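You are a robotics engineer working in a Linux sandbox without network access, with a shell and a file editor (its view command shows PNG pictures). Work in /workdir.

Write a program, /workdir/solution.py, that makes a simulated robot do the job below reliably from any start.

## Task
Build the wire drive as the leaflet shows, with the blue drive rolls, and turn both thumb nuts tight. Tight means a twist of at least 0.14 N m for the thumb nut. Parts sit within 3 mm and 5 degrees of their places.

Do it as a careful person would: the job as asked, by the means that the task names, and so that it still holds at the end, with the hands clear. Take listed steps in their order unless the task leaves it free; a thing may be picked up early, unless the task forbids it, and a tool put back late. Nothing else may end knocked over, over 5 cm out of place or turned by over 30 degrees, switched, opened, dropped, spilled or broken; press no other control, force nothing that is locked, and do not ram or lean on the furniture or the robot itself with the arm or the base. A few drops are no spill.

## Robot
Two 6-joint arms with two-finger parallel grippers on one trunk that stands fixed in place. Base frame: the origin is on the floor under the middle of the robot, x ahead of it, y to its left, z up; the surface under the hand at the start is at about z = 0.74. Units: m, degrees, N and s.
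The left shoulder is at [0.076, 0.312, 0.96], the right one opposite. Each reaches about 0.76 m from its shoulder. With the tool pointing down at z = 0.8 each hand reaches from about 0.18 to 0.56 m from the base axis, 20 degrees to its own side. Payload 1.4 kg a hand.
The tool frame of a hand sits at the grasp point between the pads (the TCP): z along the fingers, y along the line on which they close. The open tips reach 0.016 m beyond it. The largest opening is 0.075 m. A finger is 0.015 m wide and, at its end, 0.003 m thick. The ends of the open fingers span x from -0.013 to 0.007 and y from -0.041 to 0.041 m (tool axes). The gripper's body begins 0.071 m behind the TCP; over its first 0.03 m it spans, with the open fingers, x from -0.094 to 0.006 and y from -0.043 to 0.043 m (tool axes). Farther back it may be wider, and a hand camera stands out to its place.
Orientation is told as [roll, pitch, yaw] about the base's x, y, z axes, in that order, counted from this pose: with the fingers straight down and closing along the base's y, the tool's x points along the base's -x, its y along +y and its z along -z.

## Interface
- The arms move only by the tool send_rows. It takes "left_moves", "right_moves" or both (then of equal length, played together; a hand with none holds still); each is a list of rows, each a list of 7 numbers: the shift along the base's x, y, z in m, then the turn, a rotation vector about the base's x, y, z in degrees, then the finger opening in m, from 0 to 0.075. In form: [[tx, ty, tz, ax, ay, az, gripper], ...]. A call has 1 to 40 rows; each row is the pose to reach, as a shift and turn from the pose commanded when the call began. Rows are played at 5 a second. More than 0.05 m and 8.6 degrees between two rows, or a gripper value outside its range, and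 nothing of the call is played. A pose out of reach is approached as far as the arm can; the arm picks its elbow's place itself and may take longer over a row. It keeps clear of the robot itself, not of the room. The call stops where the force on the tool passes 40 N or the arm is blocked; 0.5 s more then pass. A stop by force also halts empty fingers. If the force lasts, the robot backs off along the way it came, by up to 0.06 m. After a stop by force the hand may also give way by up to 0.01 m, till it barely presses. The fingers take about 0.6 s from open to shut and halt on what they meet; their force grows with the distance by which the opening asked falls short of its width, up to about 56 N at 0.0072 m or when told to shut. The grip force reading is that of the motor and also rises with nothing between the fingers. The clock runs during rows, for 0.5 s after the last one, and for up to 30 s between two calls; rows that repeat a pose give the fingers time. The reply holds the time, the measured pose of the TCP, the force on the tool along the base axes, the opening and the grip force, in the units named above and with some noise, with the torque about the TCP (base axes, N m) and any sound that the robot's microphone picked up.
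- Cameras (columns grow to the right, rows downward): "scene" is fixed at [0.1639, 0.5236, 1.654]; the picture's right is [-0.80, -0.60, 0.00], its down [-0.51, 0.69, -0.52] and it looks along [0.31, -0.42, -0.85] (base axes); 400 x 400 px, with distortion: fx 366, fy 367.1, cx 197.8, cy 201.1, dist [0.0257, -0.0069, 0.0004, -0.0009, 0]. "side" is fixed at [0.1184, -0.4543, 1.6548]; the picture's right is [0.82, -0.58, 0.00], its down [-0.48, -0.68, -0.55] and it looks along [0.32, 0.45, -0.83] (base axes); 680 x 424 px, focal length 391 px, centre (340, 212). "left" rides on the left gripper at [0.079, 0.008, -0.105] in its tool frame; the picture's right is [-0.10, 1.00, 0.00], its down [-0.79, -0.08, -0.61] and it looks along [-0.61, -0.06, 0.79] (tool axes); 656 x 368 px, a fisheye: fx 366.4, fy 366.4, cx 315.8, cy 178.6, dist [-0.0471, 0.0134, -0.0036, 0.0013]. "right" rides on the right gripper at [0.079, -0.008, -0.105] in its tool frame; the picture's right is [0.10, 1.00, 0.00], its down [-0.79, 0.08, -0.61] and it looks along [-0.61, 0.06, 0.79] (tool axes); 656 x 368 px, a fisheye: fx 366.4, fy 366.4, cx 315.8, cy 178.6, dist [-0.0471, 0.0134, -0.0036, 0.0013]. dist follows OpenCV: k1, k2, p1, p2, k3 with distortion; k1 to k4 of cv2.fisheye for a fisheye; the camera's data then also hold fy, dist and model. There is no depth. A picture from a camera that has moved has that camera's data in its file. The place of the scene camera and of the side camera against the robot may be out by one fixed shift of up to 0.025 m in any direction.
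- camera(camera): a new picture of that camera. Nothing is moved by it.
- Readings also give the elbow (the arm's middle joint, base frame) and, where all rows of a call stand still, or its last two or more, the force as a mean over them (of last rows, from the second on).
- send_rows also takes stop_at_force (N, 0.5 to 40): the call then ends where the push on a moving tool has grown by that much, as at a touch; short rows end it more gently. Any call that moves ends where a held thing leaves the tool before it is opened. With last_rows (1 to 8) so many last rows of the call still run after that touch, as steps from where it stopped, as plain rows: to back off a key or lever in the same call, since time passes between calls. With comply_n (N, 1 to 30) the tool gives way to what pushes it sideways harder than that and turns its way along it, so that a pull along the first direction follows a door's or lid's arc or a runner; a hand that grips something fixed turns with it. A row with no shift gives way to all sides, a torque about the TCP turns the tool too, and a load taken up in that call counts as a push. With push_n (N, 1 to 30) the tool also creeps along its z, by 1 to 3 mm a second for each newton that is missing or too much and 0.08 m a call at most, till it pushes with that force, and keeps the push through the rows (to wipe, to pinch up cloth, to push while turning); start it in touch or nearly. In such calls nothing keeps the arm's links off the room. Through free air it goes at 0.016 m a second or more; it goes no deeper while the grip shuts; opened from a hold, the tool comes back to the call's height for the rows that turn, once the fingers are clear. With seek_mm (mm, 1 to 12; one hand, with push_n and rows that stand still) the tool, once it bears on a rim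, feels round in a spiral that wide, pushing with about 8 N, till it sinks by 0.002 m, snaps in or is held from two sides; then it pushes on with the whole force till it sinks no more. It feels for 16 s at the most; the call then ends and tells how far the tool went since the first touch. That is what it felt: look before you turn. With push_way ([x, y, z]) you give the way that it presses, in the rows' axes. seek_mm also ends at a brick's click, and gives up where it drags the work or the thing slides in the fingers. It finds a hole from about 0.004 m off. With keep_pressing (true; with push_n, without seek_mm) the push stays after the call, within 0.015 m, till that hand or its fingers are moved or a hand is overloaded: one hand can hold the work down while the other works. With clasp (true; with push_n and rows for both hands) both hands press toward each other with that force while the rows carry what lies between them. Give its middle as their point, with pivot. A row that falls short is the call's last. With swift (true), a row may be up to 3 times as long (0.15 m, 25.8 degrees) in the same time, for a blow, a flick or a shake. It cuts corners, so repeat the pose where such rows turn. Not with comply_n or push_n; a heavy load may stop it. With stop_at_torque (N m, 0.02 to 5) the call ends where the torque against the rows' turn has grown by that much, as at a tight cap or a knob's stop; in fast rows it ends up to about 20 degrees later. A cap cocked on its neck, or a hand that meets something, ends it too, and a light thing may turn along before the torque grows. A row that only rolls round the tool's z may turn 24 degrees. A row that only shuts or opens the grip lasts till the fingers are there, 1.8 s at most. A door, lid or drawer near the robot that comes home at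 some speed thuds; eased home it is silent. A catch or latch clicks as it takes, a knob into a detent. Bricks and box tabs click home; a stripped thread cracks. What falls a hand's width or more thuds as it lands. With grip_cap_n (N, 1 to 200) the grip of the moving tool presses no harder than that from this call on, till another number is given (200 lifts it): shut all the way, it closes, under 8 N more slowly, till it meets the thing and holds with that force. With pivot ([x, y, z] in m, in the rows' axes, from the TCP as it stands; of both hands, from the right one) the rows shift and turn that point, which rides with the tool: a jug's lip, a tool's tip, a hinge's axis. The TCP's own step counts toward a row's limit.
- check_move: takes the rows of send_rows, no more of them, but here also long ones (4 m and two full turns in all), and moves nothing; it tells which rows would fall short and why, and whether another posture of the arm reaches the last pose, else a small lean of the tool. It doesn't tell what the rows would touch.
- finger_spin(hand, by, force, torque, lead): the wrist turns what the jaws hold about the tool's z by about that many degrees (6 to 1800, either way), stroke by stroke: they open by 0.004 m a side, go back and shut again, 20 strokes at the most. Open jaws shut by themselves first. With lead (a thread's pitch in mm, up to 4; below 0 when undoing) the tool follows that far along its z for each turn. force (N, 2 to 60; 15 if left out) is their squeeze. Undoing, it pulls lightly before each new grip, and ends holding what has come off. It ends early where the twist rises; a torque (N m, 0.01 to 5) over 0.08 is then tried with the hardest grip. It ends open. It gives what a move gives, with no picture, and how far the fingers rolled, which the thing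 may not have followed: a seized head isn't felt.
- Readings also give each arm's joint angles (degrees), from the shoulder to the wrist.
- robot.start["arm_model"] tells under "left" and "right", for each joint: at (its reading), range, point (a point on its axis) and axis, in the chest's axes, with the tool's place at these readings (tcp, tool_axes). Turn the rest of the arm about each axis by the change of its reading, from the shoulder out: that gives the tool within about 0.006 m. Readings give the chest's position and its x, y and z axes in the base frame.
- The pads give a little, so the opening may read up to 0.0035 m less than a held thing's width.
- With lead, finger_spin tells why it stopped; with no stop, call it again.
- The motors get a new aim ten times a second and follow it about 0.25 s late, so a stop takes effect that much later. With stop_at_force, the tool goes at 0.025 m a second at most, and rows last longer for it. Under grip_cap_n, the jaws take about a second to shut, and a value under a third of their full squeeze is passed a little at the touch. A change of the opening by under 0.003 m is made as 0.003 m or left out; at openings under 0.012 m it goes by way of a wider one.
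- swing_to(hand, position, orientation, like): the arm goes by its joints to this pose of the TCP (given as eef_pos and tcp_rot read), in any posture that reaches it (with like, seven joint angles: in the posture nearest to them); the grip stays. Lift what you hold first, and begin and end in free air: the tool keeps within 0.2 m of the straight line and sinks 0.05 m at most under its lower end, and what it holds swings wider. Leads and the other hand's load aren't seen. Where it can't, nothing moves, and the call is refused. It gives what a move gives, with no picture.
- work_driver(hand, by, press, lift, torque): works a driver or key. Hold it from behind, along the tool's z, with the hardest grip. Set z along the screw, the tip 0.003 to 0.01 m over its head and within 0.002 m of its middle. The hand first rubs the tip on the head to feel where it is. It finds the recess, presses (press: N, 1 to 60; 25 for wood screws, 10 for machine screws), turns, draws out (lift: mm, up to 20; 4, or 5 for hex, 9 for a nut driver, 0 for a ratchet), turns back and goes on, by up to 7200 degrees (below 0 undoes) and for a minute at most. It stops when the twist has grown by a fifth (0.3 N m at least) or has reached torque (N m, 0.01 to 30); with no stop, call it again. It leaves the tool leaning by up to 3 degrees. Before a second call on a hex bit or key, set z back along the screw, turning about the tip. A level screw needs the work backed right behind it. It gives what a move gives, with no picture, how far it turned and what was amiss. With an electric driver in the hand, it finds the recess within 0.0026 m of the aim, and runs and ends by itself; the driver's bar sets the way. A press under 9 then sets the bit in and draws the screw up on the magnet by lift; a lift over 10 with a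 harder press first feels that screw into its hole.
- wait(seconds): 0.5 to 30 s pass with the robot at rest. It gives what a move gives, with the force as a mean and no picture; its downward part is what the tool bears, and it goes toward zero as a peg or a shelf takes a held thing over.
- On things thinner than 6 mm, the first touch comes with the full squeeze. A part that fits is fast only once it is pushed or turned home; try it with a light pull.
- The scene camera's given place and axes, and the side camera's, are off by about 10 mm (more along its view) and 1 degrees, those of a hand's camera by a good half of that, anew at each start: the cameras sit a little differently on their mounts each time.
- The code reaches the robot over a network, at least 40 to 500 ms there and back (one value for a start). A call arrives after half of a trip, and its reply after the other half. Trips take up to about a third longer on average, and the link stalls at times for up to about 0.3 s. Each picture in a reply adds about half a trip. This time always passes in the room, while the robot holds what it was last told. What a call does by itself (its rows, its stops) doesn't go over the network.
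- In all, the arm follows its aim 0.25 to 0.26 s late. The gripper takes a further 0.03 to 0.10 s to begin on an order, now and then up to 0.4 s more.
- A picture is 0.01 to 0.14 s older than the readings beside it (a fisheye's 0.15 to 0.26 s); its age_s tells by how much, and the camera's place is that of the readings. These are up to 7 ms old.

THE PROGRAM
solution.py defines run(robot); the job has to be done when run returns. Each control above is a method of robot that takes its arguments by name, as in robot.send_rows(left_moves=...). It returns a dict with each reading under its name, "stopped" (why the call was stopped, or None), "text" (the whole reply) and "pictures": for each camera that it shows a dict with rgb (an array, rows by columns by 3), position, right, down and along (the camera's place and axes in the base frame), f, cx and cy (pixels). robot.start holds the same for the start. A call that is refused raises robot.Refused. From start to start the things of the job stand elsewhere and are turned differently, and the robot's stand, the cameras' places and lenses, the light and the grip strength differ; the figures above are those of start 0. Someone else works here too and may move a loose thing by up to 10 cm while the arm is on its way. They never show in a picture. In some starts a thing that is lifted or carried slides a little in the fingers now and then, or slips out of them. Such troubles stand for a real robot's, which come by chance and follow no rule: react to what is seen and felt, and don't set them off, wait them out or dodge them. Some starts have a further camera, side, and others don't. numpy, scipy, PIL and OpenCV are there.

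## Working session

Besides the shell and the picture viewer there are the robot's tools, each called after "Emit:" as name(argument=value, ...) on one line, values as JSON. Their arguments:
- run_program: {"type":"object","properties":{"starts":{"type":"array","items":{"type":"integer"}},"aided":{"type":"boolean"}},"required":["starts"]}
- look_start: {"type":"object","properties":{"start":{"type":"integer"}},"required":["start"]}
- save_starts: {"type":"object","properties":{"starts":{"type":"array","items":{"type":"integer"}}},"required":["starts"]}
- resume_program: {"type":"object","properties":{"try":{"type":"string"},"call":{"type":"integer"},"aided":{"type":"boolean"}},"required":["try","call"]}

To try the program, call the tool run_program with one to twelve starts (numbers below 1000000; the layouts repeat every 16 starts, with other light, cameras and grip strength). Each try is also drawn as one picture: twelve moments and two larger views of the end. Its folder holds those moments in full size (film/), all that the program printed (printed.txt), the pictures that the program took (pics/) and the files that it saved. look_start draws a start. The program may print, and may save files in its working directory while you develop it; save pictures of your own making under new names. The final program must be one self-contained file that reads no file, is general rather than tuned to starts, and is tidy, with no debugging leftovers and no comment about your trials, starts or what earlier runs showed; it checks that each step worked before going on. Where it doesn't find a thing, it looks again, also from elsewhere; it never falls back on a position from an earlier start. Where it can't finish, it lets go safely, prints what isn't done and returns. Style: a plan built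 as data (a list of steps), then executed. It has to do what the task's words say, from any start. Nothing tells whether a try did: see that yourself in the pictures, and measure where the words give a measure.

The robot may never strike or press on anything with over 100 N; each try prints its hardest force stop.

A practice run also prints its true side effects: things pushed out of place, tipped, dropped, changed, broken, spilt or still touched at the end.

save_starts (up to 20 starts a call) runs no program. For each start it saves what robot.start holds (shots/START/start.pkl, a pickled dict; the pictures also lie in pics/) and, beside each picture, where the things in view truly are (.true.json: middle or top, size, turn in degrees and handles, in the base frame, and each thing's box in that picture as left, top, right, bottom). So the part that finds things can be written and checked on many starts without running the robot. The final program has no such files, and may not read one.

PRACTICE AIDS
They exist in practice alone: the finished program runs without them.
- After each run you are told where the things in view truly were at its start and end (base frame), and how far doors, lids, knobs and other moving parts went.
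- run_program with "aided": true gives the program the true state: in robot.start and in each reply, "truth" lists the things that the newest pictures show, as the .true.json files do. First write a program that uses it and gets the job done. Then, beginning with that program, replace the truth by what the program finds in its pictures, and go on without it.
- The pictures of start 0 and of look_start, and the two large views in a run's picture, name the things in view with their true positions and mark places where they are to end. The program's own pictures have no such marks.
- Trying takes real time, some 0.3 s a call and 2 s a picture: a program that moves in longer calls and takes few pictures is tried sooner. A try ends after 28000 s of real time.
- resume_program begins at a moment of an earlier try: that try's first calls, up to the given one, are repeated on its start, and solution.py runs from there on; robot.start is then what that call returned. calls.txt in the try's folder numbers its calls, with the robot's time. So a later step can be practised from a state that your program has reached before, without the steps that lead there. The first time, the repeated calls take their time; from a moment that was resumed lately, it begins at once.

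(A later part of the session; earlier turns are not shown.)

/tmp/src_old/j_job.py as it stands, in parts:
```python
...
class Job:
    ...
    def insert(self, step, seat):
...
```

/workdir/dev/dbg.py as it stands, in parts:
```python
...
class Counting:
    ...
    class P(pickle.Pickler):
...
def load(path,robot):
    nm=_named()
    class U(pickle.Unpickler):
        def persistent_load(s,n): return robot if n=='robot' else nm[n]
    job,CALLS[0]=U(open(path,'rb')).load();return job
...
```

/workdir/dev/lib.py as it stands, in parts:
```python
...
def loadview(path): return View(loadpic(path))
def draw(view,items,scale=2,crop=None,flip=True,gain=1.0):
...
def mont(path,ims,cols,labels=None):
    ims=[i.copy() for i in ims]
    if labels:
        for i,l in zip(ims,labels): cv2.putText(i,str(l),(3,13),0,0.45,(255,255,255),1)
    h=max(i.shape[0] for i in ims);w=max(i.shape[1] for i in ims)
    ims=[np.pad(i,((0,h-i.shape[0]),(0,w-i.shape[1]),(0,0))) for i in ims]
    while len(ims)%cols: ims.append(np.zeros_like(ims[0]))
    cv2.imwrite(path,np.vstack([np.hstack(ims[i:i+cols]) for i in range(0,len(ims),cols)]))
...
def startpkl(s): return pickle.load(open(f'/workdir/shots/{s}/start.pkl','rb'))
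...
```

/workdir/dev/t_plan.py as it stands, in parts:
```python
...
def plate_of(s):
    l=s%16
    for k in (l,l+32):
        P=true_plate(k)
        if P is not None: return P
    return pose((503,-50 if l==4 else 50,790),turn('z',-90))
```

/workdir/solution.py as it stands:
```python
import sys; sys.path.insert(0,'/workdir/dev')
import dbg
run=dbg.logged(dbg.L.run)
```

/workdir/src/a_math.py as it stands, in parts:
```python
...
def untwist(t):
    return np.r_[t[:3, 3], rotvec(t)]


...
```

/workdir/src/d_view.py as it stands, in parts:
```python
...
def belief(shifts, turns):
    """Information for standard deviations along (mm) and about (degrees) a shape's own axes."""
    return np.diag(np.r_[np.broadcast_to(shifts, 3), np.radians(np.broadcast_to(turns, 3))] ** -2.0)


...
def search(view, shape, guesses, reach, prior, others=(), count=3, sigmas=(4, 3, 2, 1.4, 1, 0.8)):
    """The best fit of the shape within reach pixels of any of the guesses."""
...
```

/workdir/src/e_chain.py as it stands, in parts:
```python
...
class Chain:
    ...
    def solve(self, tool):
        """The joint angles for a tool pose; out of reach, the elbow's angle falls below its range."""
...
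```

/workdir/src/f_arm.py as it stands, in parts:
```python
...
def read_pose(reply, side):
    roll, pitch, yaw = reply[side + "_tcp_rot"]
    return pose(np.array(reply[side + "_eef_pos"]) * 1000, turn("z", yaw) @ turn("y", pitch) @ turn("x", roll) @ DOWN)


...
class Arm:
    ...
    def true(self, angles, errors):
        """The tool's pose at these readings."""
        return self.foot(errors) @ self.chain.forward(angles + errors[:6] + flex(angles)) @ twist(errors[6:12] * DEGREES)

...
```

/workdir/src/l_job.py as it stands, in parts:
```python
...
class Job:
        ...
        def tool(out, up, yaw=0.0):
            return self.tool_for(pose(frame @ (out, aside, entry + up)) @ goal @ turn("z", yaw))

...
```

View /workdir/v/a.png

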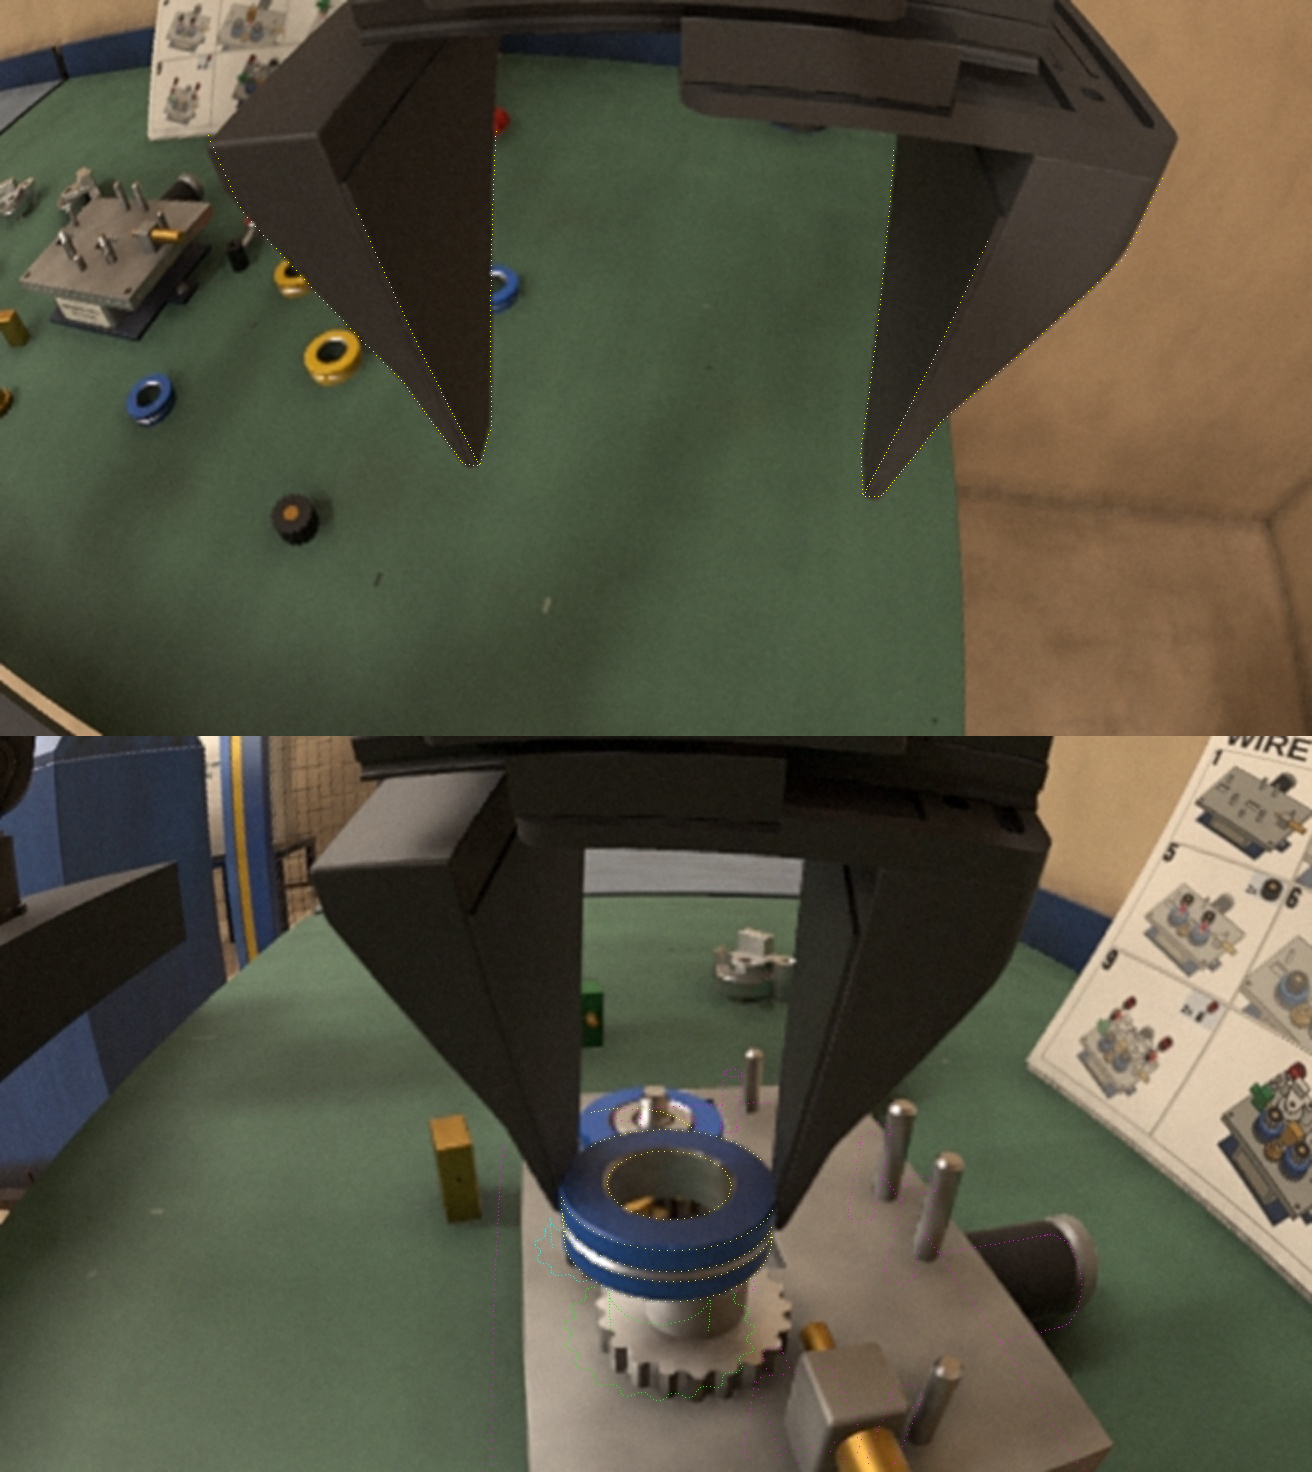

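```bash
cd /workdir; cat > dev/t_c5.py <<'EOF'
import sys;sys.path.insert(0,'dev')
import dbg
from lib import *
from scipy.optimize import least_squares
J=dbg.load('runs/033_start61/ck_0.pkl',None)
B=J.bench;a=B.arms[1]
S=[s for s in B.sights if s[0] is a]
for drop in (None,0,1,2,3,4):
    def res(x):
        r=[np.linalg.cholesky(w).T@untwist(s@inv(a.true(ang,x))@B.plate) for k,(m,ang,s,w) in enumerate(S) if k!=drop]
        return np.r_[np.concatenate(r),(x-USUAL_ERRORS)/ERROR_SPREADS]
    o=least_squares(res,USUAL_ERRORS);print(drop,round(2*o.cost),o.x)
    for m,ang,s,w in S: print('   ',ang.round(),untwist(s@inv(a.true(ang,o.x))@B.plate)/DEGREES)
EOF
python3 dev/t_c5.py; sed -n 20,33p runs/033_start61/calls.txt; ls runs/033_start61/pics | head -50 | tr '\n' ' '
```

```text
None 2390 [  0.24  -5.7    4.66  -1.05  -1.89  -3.97   7.87  -2.34  -8.94   1.51   0.92   0.04  12.3   17.75 -41.45   1.41  -3.17]
    [38. 32. 76. 52. 90.  0.] [-3.39  4.29  1.57 -0.38  0.17 -0.53]
    [ 20.  63.  28.  86.  61. -72.] [ 3.99  0.35  5.22  2.45 -0.31  0.18]
    [ 37.  17. 116.  15.  90.   5.] [ 8.63 -9.51 -2.96 -2.   -1.32 -0.55]
    [ 58.  34.  83.  44. 126.  64.] [-3.15 -0.33  6.28  0.15  0.45 -0.17]
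    [ 55.  56.  39.  78. 120.  77.] [ 1.75 -0.49 -4.83  0.82  0.09  0.13]
0 1857 [  1.06  -5.85   5.03  -0.5   -1.83  -3.4   14.44  -1.54  -3.27   1.63   1.64   0.03  20.07  14.07 -37.73   1.96  -3.98]
    [38. 32. 76. 52. 90.  0.] [-7.9   9.24  1.27 -0.03  0.58 -0.76]
    [ 20.  63.  28.  86.  61. -72.] [ 0.7   1.18  3.46  2.4   0.25 -0.09]
    [ 37.  17. 116.  15.  90.   5.] [ 6.62 -6.98 -1.   -1.53 -1.06 -0.83]
    [ 58.  34.  83.  44. 126.  64.] [-3.6   0.82  6.23  0.38  0.26 -0.5 ]
    [ 55.  56.  39.  78. 120.  77.] [ 2.44  2.35 -6.44  1.02 -0.18 -0.17]
1 1615 [  1.6   -3.04   3.78  -3.     0.95  -3.23   3.02  -4.98  -9.31   0.91   0.25   0.15   1.5   10.61 -22.51   1.97  -0.55]
    [38. 32. 76. 52. 90.  0.] [-1.48  1.36  7.66  0.55  0.43 -0.26]
    [ 20.  63.  28.  86.  61. -72.] [ 4.92  5.48 24.39  4.9   1.27 -0.44]
    [ 37.  17. 116.  15.  90.   5.] [ 7.53 -9.55 -2.14 -0.9  -1.33  0.07]
    [ 58.  34.  83.  44. 126.  64.] [-2.3   1.66  2.63 -0.38  0.17 -0.2 ]
    [ 55.  56.  39.  78. 120.  77.] [ 2.13 -0.83 -2.96  0.06  0.31 -0.29]
2 574 [ -0.33  -2.88   2.05  -2.57  -2.9   -4.16   6.33  -2.92  -1.75   1.27   0.89   0.06  -3.62   6.38 -19.19   0.02  -3.26]
    [38. 32. 76. 52. 90.  0.] [-0.06  0.77 -4.67 -0.83 -0.12 -0.65]
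    [ 20.  63.  28.  86.  61. -72.] [ 1.81  0.99  3.36  1.62 -0.36  0.35]
    [ 37.  17. 116.  15.  90.   5.] [ 11.45 -13.77 -15.74  -2.59  -1.49  -0.88]
    [ 58.  34.  83.  44. 126.  64.] [-0.91 -0.83  3.19  0.13  0.17 -0.3 ]
    [ 55.  56.  39.  78. 120.  77.] [ 0.32  0.44 -2.02  0.72 -0.28  0.2 ]
3 1615 [ -0.7   -6.26   6.35  -2.92  -3.21  -4.41   3.52  -1.93 -12.33   1.3    0.64   0.02   7.95  16.18 -37.63  -0.24  -3.17]
    [38. 32. 76. 52. 90.  0.] [-2.94  4.19  3.71 -0.39  0.2  -0.65]
    [ 20.  63.  28.  86.  61. -72.] [ 3.5  -0.78  3.4   2.21 -0.48  0.45]
    [ 37.  17. 116.  15.  90.   5.] [ 5.6  -6.17 -2.94 -2.2  -1.09 -0.89]
    [ 58.  34.  83.  44. 126.  64.] [-7.21  0.46 12.01  0.54  0.99 -0.21]
    [ 55.  56.  39.  78. 120.  77.] [-0.87 -2.06  0.84  1.21  0.52  0.32]
4 1712 [  0.35  -7.63   7.94  -2.6   -1.17  -3.75   7.     2.74 -12.92   1.29   0.95  -0.16  21.    21.16 -39.67   1.5   -2.71]
    [38. 32. 76. 52. 90.  0.] [-2.97  4.29  0.84 -0.3   0.34 -0.43]
    [ 20.  63.  28.  86.  61. -72.] [ 1.95 -0.79  2.98  2.68  0.28  0.07]
    [ 37.  17. 116.  15.  90.   5.] [ 6.98 -6.34 -2.29 -1.9  -1.2  -0.36]
    [ 58.  34.  83.  44. 126.  64.] [-2.32 -4.93  2.97 -0.05  0.36 -0.15]
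    [ 55.  56.  39.  78. 120.  77.] [  6.71  -9.43 -10.7    0.55   0.05   0.05]
20 34.0 s camera
21 38.4 s send_rows
22 42.2 s send_rows
23 42.3 s camera
24 46.1 s send_rows
25 46.1 s camera
26 50.1 s send_rows
27 50.1 s camera
28 53.5 s send_rows
29 53.6 s camera
30 56.4 s send_rows
31 56.4 s camera
32 61.4 s send_rows
33 61.4 s camera
000_left.json 000_left.png 000_right.json 000_right.png 000_scene.json 000_scene.png 000_side.json 000_side.png 002_left.json 002_left.png 005_left.json 005_left.png 007_left.json 007_left.png 010_left.json 010_left.png 012_left.json 012_left.png 015_left.json 015_left.png 017_left.json 017_left.png 020_left.json 020_left.png 022_left.json 022_left.png 025_left.json 025_left.png 029_right.json 029_right.png 031_right.json 031_right.png 034_right.json 034_right.png 036_right.json 036_right.png 039_right.json 039_right.png 041_right.json 041_right.png 044_right.json 044_right.png 047_right.json 047_right.png 051_left.json 051_left.png 054_left.json 054_left.png 059_right.json 059_right.png 
```

```bash
cd /workdir; cat > dev/t_c6.py <<'EOF'
import sys;sys.path.insert(0,'dev')
import dbg
from t_plan import *
run,side=sys.argv[1:3];s=int(run.split('start')[1])
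J=dbg.load(f'runs/{run}/ck_0.pkl',None)
B=J.bench;a=B.arms[side=='right'];P=plate_of(s);out=[]
for f in sorted(glob.glob(f'runs/{run}/pics/*_{side}.json'),key=lambda f:int(f.split('/')[-1].split('_')[0]))[:int(sys.argv[3])]:
    v=loadview(f[:-5]);read=v.given@inv(a.lens.given)@dbg.L.read_pose(startpkl(s%16),side) if 0 else None
    if not out and 'G' not in globals():
        G=np.eye(4);g=a.lens.given
        # nominal mount from the first picture: lens.frame holds it
        G=a.lens.frame
    read=v.given@inv(G);q=a.chain.solve(read);v.tool=a.true(q,a.errors);v.frame=v.tool@a.mount
    r=search(v,PLATE,[B.plate],70,belief(10,3),count=4)
    r=fit([v],PLATE,r.place,belief(10,3))
    if r.score>0.33 and r.length>700:
        T=P@inv(r.place)@v.tool;d=a.chain.solve(T)-q
        out.append((q,T,r.information));print(f.split('/')[-1][:4],'%.2f %4.0f'%(r.score,r.length),q.round(),'tilt %3.0f'%(180-q[1:4].sum()),'dq',d.round(1),'pitch %.1f'%d[1:4].sum(),'dxyz',(T-read)[:3,3].round(1))
pickle.dump(out,open(f'v/cal_{s}_{side}.pkl','wb'))
EOF
python3 dev/t_c6.py 033_start61 right 110
```

```text
000_ 0.51  988 [-31.   5.  98.  77.  91. -30.] tilt   0 dq [-0.4 -4.2  3.6 -4.7 -0.4 -4.5] pitch -5.2 dxyz [ 1.9 -5.6  0.9]
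029_ 0.55 1954 [38. 32. 76. 52. 90.  0.] tilt  20 dq [ 1.8 -3.4  4.5 -5.   0.8 -2.6] pitch -3.9 dxyz [-4.6  9.3  6.3]
031_ 0.61 1900 [ 20.  63.  28.  86.  61. -72.] tilt   3 dq [  1.2 -12.6  19.5 -15.5   0.4  -2.9] pitch -8.7 dxyz [ 6.5 12.3 21.4]
034_ 0.51 2080 [ 37.  17. 117.  14.  90.   5.] tilt  32 dq [ 2.2 -3.3  5.1 -3.4  1.3 -2.5] pitch -1.6 dxyz [-16.   -0.2  -0.3]
036_ 0.55 1895 [ 58.  35.  83.  44. 126.  64.] tilt  19 dq [ 2.4 -1.6  1.9 -2.2  0.6 -1.4] pitch -2.0 dxyz [-13.8  11.3   5.8]
039_ 0.54 2076 [ 55.  56.  38.  78. 120.  77.] tilt   7 dq [ 2.4 -3.8  7.  -5.7  0.3 -1.6] pitch -2.5 dxyz [-14.8  13.3   1.4]
101_ 0.50 1602 [ 31.   5. 109.  71.  91. -69.] tilt  -5 dq [ 3.1 -3.5  2.5 -3.4  0.1 -0.8] pitch -4.3 dxyz [-2.4 14.1  2.9]
108_ 0.58  823 [-12.  14. 106.  72.  92.   4.] tilt -11 dq [-0.2 -3.9  3.  -4.3  0.4 -4.1] pitch -5.1 dxyz [ 2.7 -5.9  0.5]
206_ 0.41 2076 [ 34.  56.  51.  58.  75. -34.] tilt  15 dq [ 1.5 -5.2  9.1 -7.8  0.8 -2.6] pitch -3.9 dxyz [-4.3  8.6  4.6]
208_ 0.41 2325 [ 34.  57.  52.  57.  75. -34.] tilt  15 dq [ 1.6 -5.3  9.5 -8.3  0.9 -2.7] pitch -4.1 dxyz [-4.9  9.6  3.9]
212_ 0.39 2505 [ 34.  58.  54.  54.  75. -34.] tilt  15 dq [ 1.6 -4.9  8.7 -7.8  0.8 -2.7] pitch -4.1 dxyz [-4.2  9.9  4.7]
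214_ 0.41 2389 [ 34.  58.  50.  58.  75. -34.] tilt  14 dq [ 1.7 -5.5  9.8 -8.3  0.9 -2.7] pitch -4.0 dxyz [-5.4  9.6  3.8]
217_ 0.40 2520 [ 34.  58.  53.  54.  75. -33.] tilt  15 dq [ 1.6 -4.9  8.6 -7.7  0.8 -2.7] pitch -3.9 dxyz [-4.5  9.9  4.3]
219_ 0.41 2393 [ 34.  58.  51.  58.  75. -34.] tilt  13 dq [ 1.6 -5.3  9.4 -8.2  0.9 -2.6] pitch -4.0 dxyz [-4.3  9.1  3.9]
223_ 0.39 2529 [ 34.  58.  52.  55.  75. -34.] tilt  14 dq [ 1.6 -5.3  9.4 -8.3  0.8 -2.7] pitch -4.1 dxyz [-4.3  9.6  4.2]
225_ 0.42 2397 [ 34.  58.  49.  59.  75. -34.] tilt  14 dq [ 1.5 -5.4  9.6 -8.1  0.8 -2.7] pitch -3.9 dxyz [-4.4  8.9  3.9]
229_ 0.40 2545 [ 34.  59.  51.  56.  76. -34.] tilt  14 dq [ 1.5 -5.4  9.7 -8.4  0.8 -2.7] pitch -4.2 dxyz [-4.3  9.3  4.3]
231_ 0.40 2405 [ 34.  59.  49.  59.  76. -34.] tilt  14 dq [ 1.6 -5.6 10.1 -8.6  0.8 -2.7] pitch -4.0 dxyz [-4.8  9.5  3.3]
234_ 0.39 2561 [ 34.  59.  51.  56.  76. -33.] tilt  14 dq [ 1.5 -5.3  9.5 -8.3  0.8 -2.7] pitch -4.1 dxyz [-4.   8.9  4.2]
236_ 0.40 2425 [ 34.  59.  48.  60.  76. -34.] tilt  13 dq [ 1.6 -5.5  9.9 -8.3  0.8 -2.6] pitch -4.0 dxyz [-5.   9.9  3.3]
240_ 0.39 2525 [ 35.  58.  52.  56.  76. -34.] tilt  14 dq [ 1.5 -5.2  9.3 -8.2  0.8 -2.7] pitch -4.1 dxyz [-4.   9.1  4.2]
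242_ 0.42 2396 [ 35.  60.  46.  61.  76. -33.] tilt  12 dq [ 1.6 -5.9 10.7 -8.8  0.7 -2.6] pitch -4.0 dxyz [-5.4  9.4  3.1]
245_ 0.39 2592 [ 34.  60.  48.  58.  76. -34.] tilt  13 dq [ 1.5 -5.6 10.2 -8.7  0.8 -2.6] pitch -4.1 dxyz [-4.2  9.3  3.6]
247_ 0.39 2691 [44. 43. 90. 29. 89.  3.] tilt  18 dq [ 1.8 -2.7  4.3 -5.4  0.7 -2.6] pitch -3.8 dxyz [-5.   9.3  4.8]
288_ 0.61 1359 [ 38.  56.  52.  46.  74. -23.] tilt  26 dq [ 1.5 -5.2  9.3 -8.   1.  -2.8] pitch -4.0 dxyz [-6.2  7.8  6.4]
291_ 0.42 1842 [ 38.  56.  55.  44.  74. -23.] tilt  25 dq [ 1.5 -4.8  8.6 -7.6  0.7 -3.1] pitch -3.8 dxyz [-6.5  8.4  6.3]
295_ 0.41 2631 [ 43.  56.  57.  39. 103.  24.] tilt  28 dq [ 1.6 -4.2  7.5 -6.5  0.8 -2.9] pitch -3.2 dxyz [-9.3  7.3  6.2]
378_ 0.43 2520 [ 35.  51.  60.  50.  83. -14.] tilt  20 dq [ 1.5 -4.6  7.7 -7.   0.8 -2.7] pitch -3.9 dxyz [-4.6  7.8  5.6]
380_ 0.44 2664 [ 35.  52.  61.  47.  82. -14.] tilt  20 dq [ 1.6 -4.3  7.3 -6.8  0.9 -2.8] pitch -3.9 dxyz [-4.7  8.8  5.7]
384_ 0.39 2846 [ 38.  55.  57.  50. 104.  35.] tilt  18 dq [ 1.6 -4.4  7.7 -6.8  0.4 -2.9] pitch -3.4 dxyz [-8.7  8.4  4.7]
386_ 0.42 2752 [ 35.  52.  62.  45.  83. -14.] tilt  21 dq [ 1.5 -4.4  7.5 -7.1  0.9 -2.8] pitch -3.9 dxyz [-4.4  7.9  5.6]
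391_ 0.40 2840 [ 38.  54.  58.  49. 104.  35.] tilt  19 dq [ 1.7 -4.3  7.4 -6.6  0.5 -3. ] pitch -3.4 dxyz [-8.4  8.8  4.8]
393_ 0.43 2795 [ 35.  52.  62.  46.  82. -14.] tilt  20 dq [ 1.5 -4.4  7.4 -6.9  0.8 -2.8] pitch -3.9 dxyz [-4.5  7.9  5.6]
397_ 0.39 2846 [ 38.  55.  57.  50. 104.  35.] tilt  18 dq [ 1.6 -4.5  8.  -7.   0.4 -3. ] pitch -3.5 dxyz [-8.4  8.2  4.7]
399_ 0.44 2734 [ 35.  53.  61.  47.  83. -14.] tilt  20 dq [ 1.6 -4.4  7.5 -7.   1.  -2.7] pitch -3.9 dxyz [-4.7  8.6  5.3]
404_ 0.39 2840 [ 38.  54.  58.  49. 104.  35.] tilt  18 dq [ 1.7 -4.4  7.8 -6.8  0.5 -3. ] pitch -3.5 dxyz [-8.8  8.7  4.8]
406_ 0.42 2754 [ 35.  53.  61.  46.  83. -14.] tilt  21 dq [ 1.5 -4.5  7.7 -7.2  0.9 -2.8] pitch -3.9 dxyz [-4.5  7.8  5.5]
410_ 0.39 2832 [ 38.  54.  59.  48. 104.  35.] tilt  19 dq [ 1.7 -4.3  7.5 -6.7  0.4 -3. ] pitch -3.5 dxyz [-8.6  8.7  4.8]
412_ 0.41 2725 [ 35.  52.  62.  45.  82. -14.] tilt  21 dq [ 1.4 -4.4  7.4 -6.5  1.1 -2.8] pitch -3.5 dxyz [-5.1  6.   5.5]
417_ 0.39 2846 [ 38.  54.  58.  49. 104.  34.] tilt  19 dq [ 1.7 -4.2  7.4 -6.5  0.6 -2.8] pitch -3.4 dxyz [-8.5  8.6  4.8]
419_ 0.41 2741 [ 35.  52.  61.  46.  83. -14.] tilt  21 dq [ 1.6 -4.3  7.5 -7.   1.  -2.8] pitch -3.9 dxyz [-4.7  8.6  5.4]
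423_ 0.39 2832 [ 38.  54.  59.  48. 104.  35.] tilt  19 dq [ 1.6 -4.2  7.3 -6.5  0.4 -3. ] pitch -3.4 dxyz [-8.3  8.4  4.8]
425_ 0.41 2587 [ 44.  40.  95.  24.  84. -10.] tilt  21 dq [ 2.1 -2.8  4.2 -5.3  0.9 -2.5] pitch -3.9 dxyz [-6.4 11.   6.7]
651_ 0.43 2519 [ 20.  50.  81.  17.  70. -23.] tilt  32 dq [ 1.1 -4.3  6.7 -6.2  1.3 -3.9] pitch -3.9 dxyz [-3.3  2.7 11.5]
658_ 0.35 2116 [ 38.  25. 126.  -5. 109.  26.] tilt  34 dq [ 2.1 -3.4  3.3 -3.1  1.1 -2.5] pitch -3.1 dxyz [-8.   6.2 12.7]
775_ 0.49  819 [ 14.   6. 108.  70.  92.  72.] tilt  -5 dq [-0.1 -0.4 -2.6  1.  -0.5 -5.3] pitch -2.0 dxyz [ 5.1  0.6 12.7]
820_ 0.49  794 [ 13.   6. 109.  70.  92.  72.] tilt  -5 dq [ 1.1 -1.9 -0.4 -0.7  0.3 -3.4] pitch -2.9 dxyz [1.1 4.  9.2]
```

```bash
cd /workdir; cat > dev/t_c7.py <<'EOF'
import sys;sys.path.insert(0,'dev')
import dbg
from t_plan import *
for run in sys.argv[1:]:
  J=dbg.load(f'runs/{run}/ck_0.pkl',None);B=J.bench
  for a in B.arms:
    fs=sorted(glob.glob(f'runs/{run}/pics/*_{a.side}.json'),key=lambda f:int(f.split('/')[-1].split('_')[0]))[1:]
    for (m,ang,s,w),f in zip([s for s in B.sights if s[0] is a],fs):
        v=loadview(f[:-5]);read=v.given@inv(a.lens.frame);q=a.chain.solve(read)
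        print(run[-2:],a.side[0],ang.round(),'moved',(q-ang).round(2),'res',(untwist(s@inv(m.true(ang,m.errors))@B.plate)/DEGREES).round(1),json.load(open(f)).get('age_s'))
EOF
python3 dev/t_c7.py 033_start61 033_start54 030_start49 030_start55; grep -h STOCK runs/0{27,29,30,31,33}*/out.txt | sed 's/.*res//'
```

```text
61 l [ 31.  -4. 107.  60.  89.  -0.] moved [ 0.12  0.06 -0.18  0.11  0.11  0.14] res [ 0.2  0.1  0.1 -0.   0.3  0. ] 0.224
61 l [31. 34. 68. 66. 90. -0.] moved [-0.    0.04 -0.15  0.13  0.03  0.06] res [ 1.  -0.7  0.8  0.2  0.  -0. ] 0.224
61 l [ 23.  54.  47.  75.  70. -85.] moved [ 0.12 -0.21  0.33 -0.18  0.06  0.2 ] res [-0.  -0.1  0.3  0.1 -0.   0. ] 0.214
61 l [  8.  26.  99.  39.  55. -65.] moved [ 0.08 -0.13  0.08  0.04  0.03  0.06] res [ 0.4  0.  -0.6 -0.1  0.  -0.1] 0.199
61 l [ 30.   4. 130.   8.  88.  -3.] moved [ 0.09 -0.15 -0.05  0.21  0.1   0.08] res [-1.1  0.7  0.1 -0.  -0.   0.2] 0.213
61 l [ 53.  24. 100.  38. 123.  60.] moved [-0.01 -0.07 -0.08  0.11 -0.03 -0.01] res [-0.3  0.3 -0.4 -0.   0.1  0.2] 0.22
61 r [38. 32. 76. 52. 90.  0.] moved [-0.07 -0.08  0.19 -0.17  0.09 -0.07] res [ 0.8  0.6 -0.6  0.3 -0.3 -0.4] 0.23
61 r [ 20.  63.  28.  86.  61. -72.] moved [-0.17  0.2  -0.32  0.08 -0.04 -0.17] res [ 0.9  4.6 10.8  4.   0.1  0.3] 0.215
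61 r [ 37.  17. 116.  15.  90.   5.] moved [-0.1   0.05  0.08 -0.15  0.   -0.05] res [ 10.  -12.3 -13.9  -1.4  -1.8  -0.6] 0.224
61 r [ 58.  34.  83.  44. 126.  64.] moved [-0.04  0.24 -0.18  0.01 -0.04  0.06] res [-1.5 -0.3  3.9  0.2  0.2 -0.3] 0.241
61 r [ 55.  56.  39.  78. 120.  77.] moved [ 0.03  0.37 -0.6   0.32 -0.01  0.06] res [-0.4 -0.9  0.3  0.6  0.1  0.2] 0.213
54 l [ 26.  -6. 108.  59.  89.  -1.] moved [-0.05  0.03 -0.02 -0.06  0.03  0.03] res [ 0.1  0.9 -0.4 -0.2 -0.1  0.1] 0.234
54 l [30. 33. 69. 66. 90. -0.] moved [-0.02  0.14 -0.16  0.03 -0.01  0.  ] res [-0.5  0.   0.5  0.1 -0.1  0.2] 0.243
54 l [ 14.  53.  49.  77.  61. -91.] moved [-0.06  0.32 -0.51  0.14 -0.12 -0.03] res [ 0.  -0.1  0.6  0.2 -0.  -0.1] 0.221
54 l [  7.  26.  99.  39.  56. -64.] moved [-0.06  0.11 -0.14 -0.   -0.08 -0.  ] res [ 0.6 -0.7 -0.5  0.   0.  -0.2] 0.22
54 l [ 30.   3. 131.   8.  90.  -1.] moved [-0.04  0.13  0.03 -0.23  0.05  0.06] res [-0.4  0.4 -0.1 -0.   0.   0.1] 0.25
54 l [ 53.  23. 101.  37. 124.  62.] moved [-0.03 -0.    0.   -0.04 -0.04 -0.03] res [ 0.7  0.2 -0.9 -0.3  0.1  0. ] 0.246
54 r [38. 31. 77. 51. 90.  0.] moved [ 0.12  0.07 -0.18  0.09  0.06  0.11] res [ 0.7  1.   0.2  0.2  0.1 -0.1] 0.186
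54 r [ 21.  52.  45.  73.  62. -74.] moved [ 0.22 -0.35  0.57 -0.29  0.04  0.31] res [-0.5 -1.3  0.3  0.2 -0.   0.1] 0.184
54 r [ 39.  14. 118.   9.  91.   1.] moved [ 0.15 -0.01 -0.05  0.04  0.04  0.13] res [ 0.4  0.6 -0.3  0.1  0.  -0.1] 0.173
54 r [ 59.  34.  84.  41. 124.  60.] moved [ 0.02 -0.05 -0.1   0.13  0.06  0.02] res [ 0.1  0.5 -0.3 -0.2  0.   0.1] 0.189
54 r [ 57.  54.  42.  74. 120.  76.] moved [ 0.04  0.07 -0.28  0.24  0.09  0.04] res [-1.9 -1.6  0.2 -0.1 -0.1  0.2] 0.188
49 l [ 28.  -8. 110.  56.  89.  -0.] moved [ 0.    0.17 -0.17  0.01  0.03  0.05] res [-0.1  0.1  0.1 -0.4  0.   0.1] 0.195
49 l [28. 32. 71. 64. 88.  0.] moved [ 0.03  0.04 -0.04 -0.03 -0.    0.1 ] res [-1.   0.3  0.6  0.  -0.1  0.2] 0.189
49 l [ 13.  53.  49.  76.  59. -90.] moved [ 0.06  0.18 -0.31 -0.   -0.    0.15] res [-0.  -0.1  0.5  0.2  0.  -0.1] 0.19
49 l [  6.  25. 100.  38.  54. -62.] moved [ 0.06  0.18 -0.3   0.05  0.02  0.12] res [ 0.9 -0.5 -0.6 -0.1 -0.1 -0.2] 0.205
49 l [ 29.   2. 131.   8.  87.   1.] moved [ 0.01  0.04 -0.02 -0.08  0.01  0.02] res [-0.1  0.2 -0.   0.  -0.   0. ] 0.183
49 l [ 52.  23. 101.  37. 122.  64.] moved [ 0.04  0.05 -0.16  0.11  0.    0.03] res [ 0.6  0.1 -0.7 -0.2  0.1 -0. ] 0.188
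49 r [39. 32. 75. 52. 90.  0.] moved [-0.    0.27 -0.46  0.16  0.05  0.03] res [ 0.4  0.8  0.2  0.1  0.1 -0.1] 0.189
49 r [ 17.  54.  48.  71.  52. -79.] moved [ 0.2   0.68 -1.3   0.52 -0.03  0.23] res [-1.3 -1.1  0.5  0.  -0.   0.2] 0.2
49 r [ 18.  38.  80.  45.  54. -60.] moved [ 0.18  0.41 -0.77  0.31  0.07  0.21] res [ 1.   0.2 -0.3  0.  -0.1 -0.1] 0.216
49 r [ 38.  16. 115.  12.  88.  -0.] moved [-0.04  0.17 -0.38  0.22  0.02  0.01] res [ 0.2 -0.4  0.1 -0.1 -0.1 -0.1] 0.197
49 r [ 60.  53.  51.  69. 126.  79.] moved [ 0.09 -0.28  0.44 -0.11  0.1   0.11] res [-0.3 -0.1 -0.3 -0.1  0.   0. ] 0.205
55 l [ 31.  -6. 108.  58.  89.   0.] moved [-0.11 -0.11  0.22 -0.21 -0.07  0.02] res [-0.3  1.  -0.6 -0.3  0.1  0.3] 0.199
55 l [30. 21. 93. 48. 91. -1.] moved [-0.05 -0.02  0.11 -0.18 -0.05  0.03] res [ 1.5 -0.8  0.2 -0.1 -0.2 -0.2] 0.22
55 l [  6.  40.  74.  63.  54. -84.] moved [-0.11  0.17 -0.2   0.1  -0.08 -0.11] res [ 0.5 -0.4 -0.2  0.   0.  -0.2] 0.201
55 l [ 29.   5. 129.  10.  91.  -2.] moved [-0.07 -0.05  0.21 -0.15 -0.11 -0.01] res [-0.7  0.6 -0.1  0.  -0.  -0. ] 0.209
55 l [32. 52. 48. 74. 98. 45.] moved [ 0.1  -0.07  0.22 -0.22  0.02  0.12] res [-0.2 -0.1  0.6  0.2 -0.1  0. ] 0.217
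55 l [ 54.  42.  72.  64. 128.  80.] moved [ 0.01  0.03  0.05 -0.2   0.    0.05] res [-0.2  0.5 -0.9 -0.1  0.2  0.2] 0.21
55 r [37. 32. 75. 51. 90.  0.] moved [ 0.15  0.01 -0.11  0.16  0.05  0.15] res [ 0.9  1.2  0.5  0.2  0.2 -0.1] 0.242
55 r [ 17.  49.  56.  62.  52. -77.] moved [ 0.2  -0.5   0.66 -0.08  0.17  0.02] res [-0.4 -1.7  0.5  0.3  0.   0.2] 0.26
55 r [ 38.  14. 118.   6.  89.   2.] moved [ 0.18 -0.09 -0.18  0.36  0.03  0.05] res [ 0.3  0.8 -0.6  0.  -0.  -0.1] 0.257
55 r [ 58.  34.  83.  39. 122.  61.] moved [ 0.02 -0.13 -0.07  0.17 -0.03 -0.04] res [-0.1  0.5 -0.2 -0.3  0.  -0. ] 0.238
55 r [ 56.  56.  39.  74. 118.  77.] moved [-0.01 -0.46  0.78 -0.45 -0.01 -0.15] res [-1.8 -2.   0.2 -0.2 -0.1  0.3] 0.238
 [0.79 0.63 0.52 0.14 0.1  0.15]
 [0.43 0.47 0.58 0.09 0.11 0.11]
 [0.69 0.83 0.6  0.14 0.12 0.17]
 [0.88 0.6  0.4  0.14 0.15 0.13]
 [0.69 0.48 0.42 0.14 0.06 0.13]
 [0.69 0.69 0.5  0.12 0.06 0.1 ]
 [0.36 0.49 0.64 0.09 0.13 0.08]
 [0.68 0.73 0.4  0.17 0.11 0.11]
 [0.81 1.05 0.5  0.19 0.12 0.18]
 [0.77 0.74 0.55 0.17 0.17 0.19]
 [3.9  5.49 7.37 1.57 0.68 0.25]
 [0.77 0.45 0.4  0.12 0.17 0.13]
 [0.81 0.78 0.51 0.16 0.08 0.14]
 [0.62 0.63 0.39 0.17 0.11 0.12]
 [0.83 0.98 0.54 0.2  0.12 0.18]
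 [0.73 0.82 0.43 0.16 0.08 0.12]
 [2.97 3.92 5.45 1.25 0.54 0.27]
```

```bash
cd /workdir; cat > dev/t_c8.py <<'EOF'
import sys;sys.path.insert(0,'dev')
import dbg
from t_plan import *
run='033_start61'
J=dbg.load(f'runs/{run}/ck_0.pkl',None);B=J.bench;a=B.arms[1];ims=[]
for (m,ang,s,w),n in list(zip([s for s in B.sights if s[0] is a],('029','031','034','036','039')))[1:]:
    v=loadview(f'runs/{run}/pics/{n}_right');v.frame=a.mount;ims.append(cv2.resize(draw(v,[(PLATE,inv(s))],3),None,fx=0.49,fy=0.49,interpolation=cv2.INTER_AREA))
mont('v/a.png',ims,2)
EOF
python3 dev/t_c8.py
```

```text
(no output)
```

View /workdir/v/a.png

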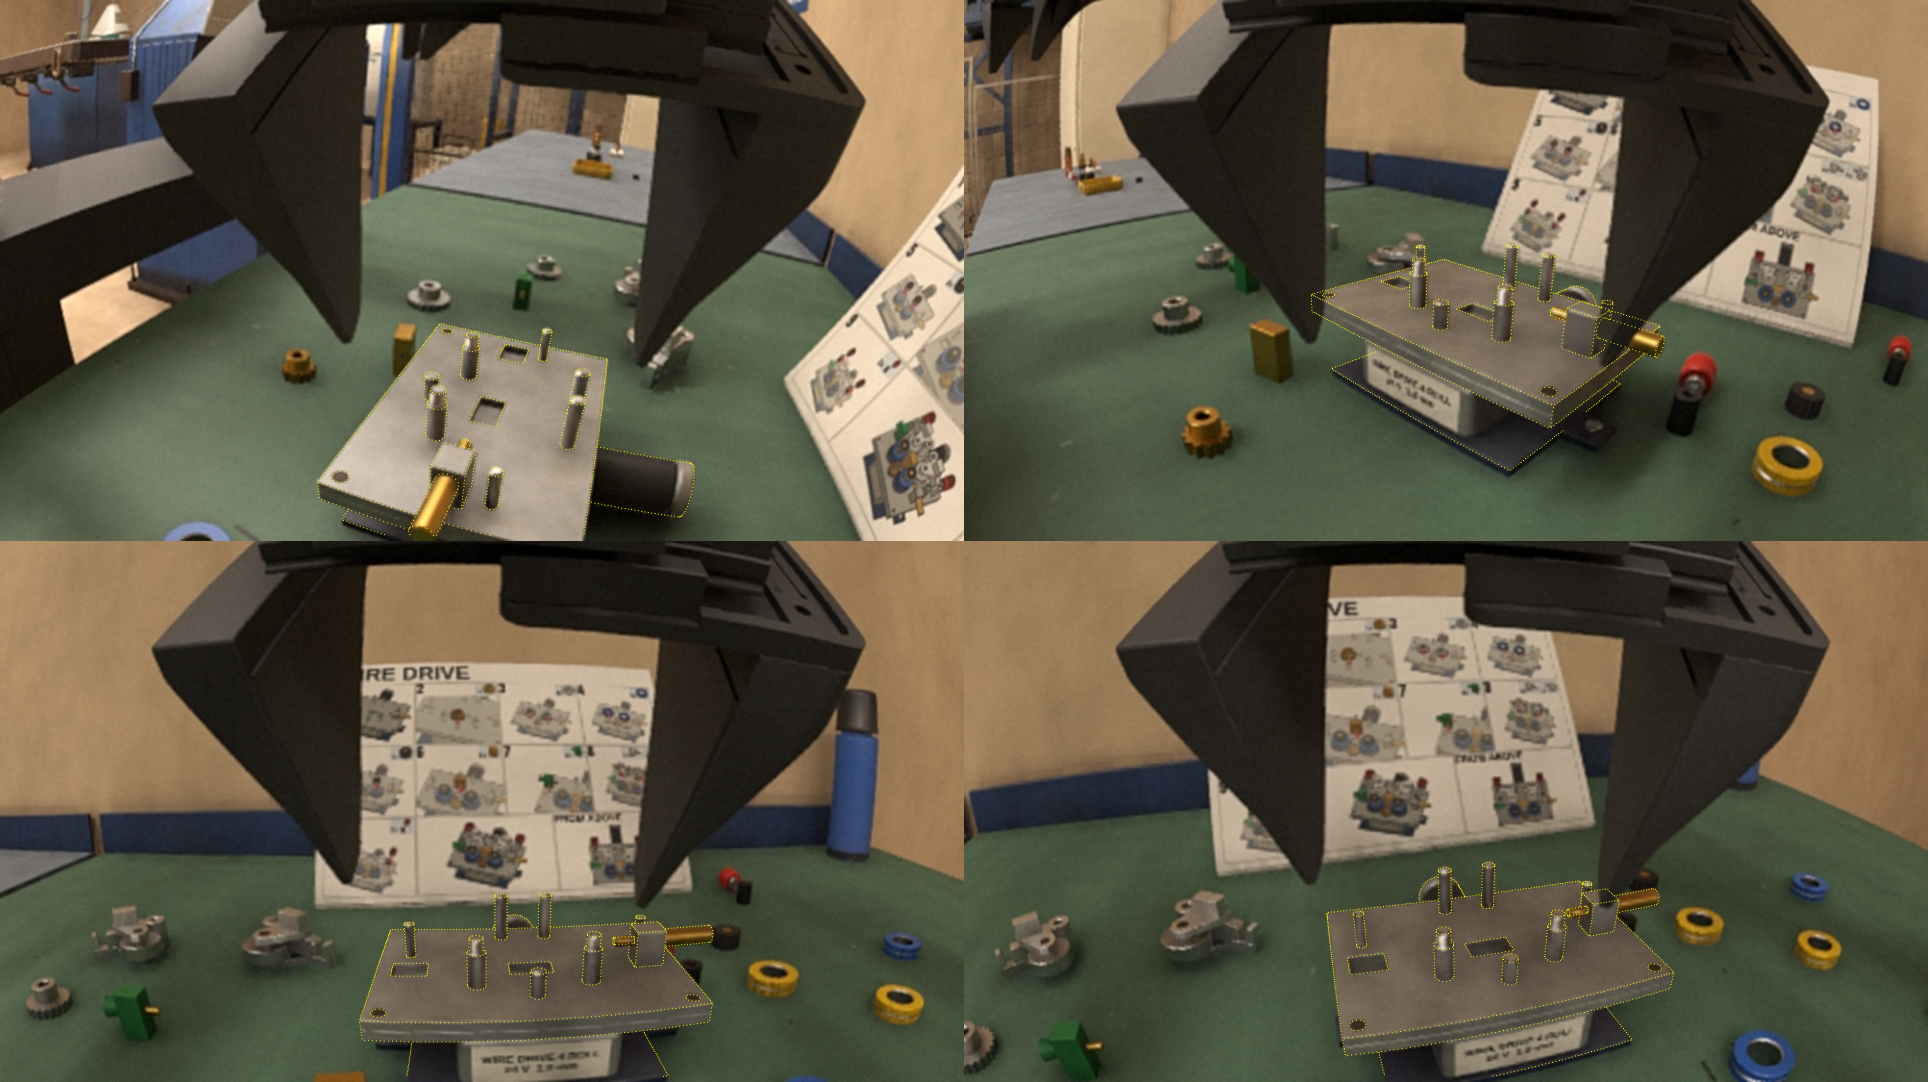

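```bash
cd /workdir && wc -l src/* && ls runs | tail -8 && cat dev/build.py
```

```text
   89 src/a_math.py
  126 src/b_shape.py
   46 src/c_hand.py
  124 src/c_parts.py
   55 src/d_kinds.py
  205 src/d_view.py
   63 src/e_chain.py
  192 src/f_arm.py
  192 src/g_find.py
   93 src/h_bench.py
  130 src/i_grips.py
  171 src/j_scout.py
   31 src/k_plan.py
  403 src/l_job.py
 1920 total
030_start61
030_start72
031_start49
031_start54
031_start55
032_start61
033_start54
033_start61
"""python3 dev/build.py [dev|final|resume ...] writes solution.py"""
import glob,sys,re,ast
mode=sys.argv[1]
if mode=='dev':
    src="import sys; sys.path.insert(0,'/workdir/dev')\nimport dbg\nrun=dbg.logged(dbg.L.run)\n"
elif mode=='resume':
    src="import sys; sys.path.insert(0,'/workdir/dev')\nimport dbg\nrun=dbg.logged(lambda r: dbg.resume('/workdir/runs/%s/ck_%s.pkl',r,%s))\n"%tuple(sys.argv[2:5])
elif mode=='x':
    src="import sys; sys.path.insert(0,'/workdir/dev')\nimport dbg,%s\nrun=dbg.logged(%s.run)\n"%(sys.argv[2],sys.argv[2])
else:
    src=''.join(open(f).read() for f in sorted(glob.glob('/workdir/src/*.py')))
    src=''.join(l for l in src.splitlines(True) if not re.match(r'\s*LOG\(',l))
    assert 'LOG' not in src
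    ast.parse(src)
open(sys.argv[2] if mode=='to' else '/workdir/solution.py','w').write(src)
```

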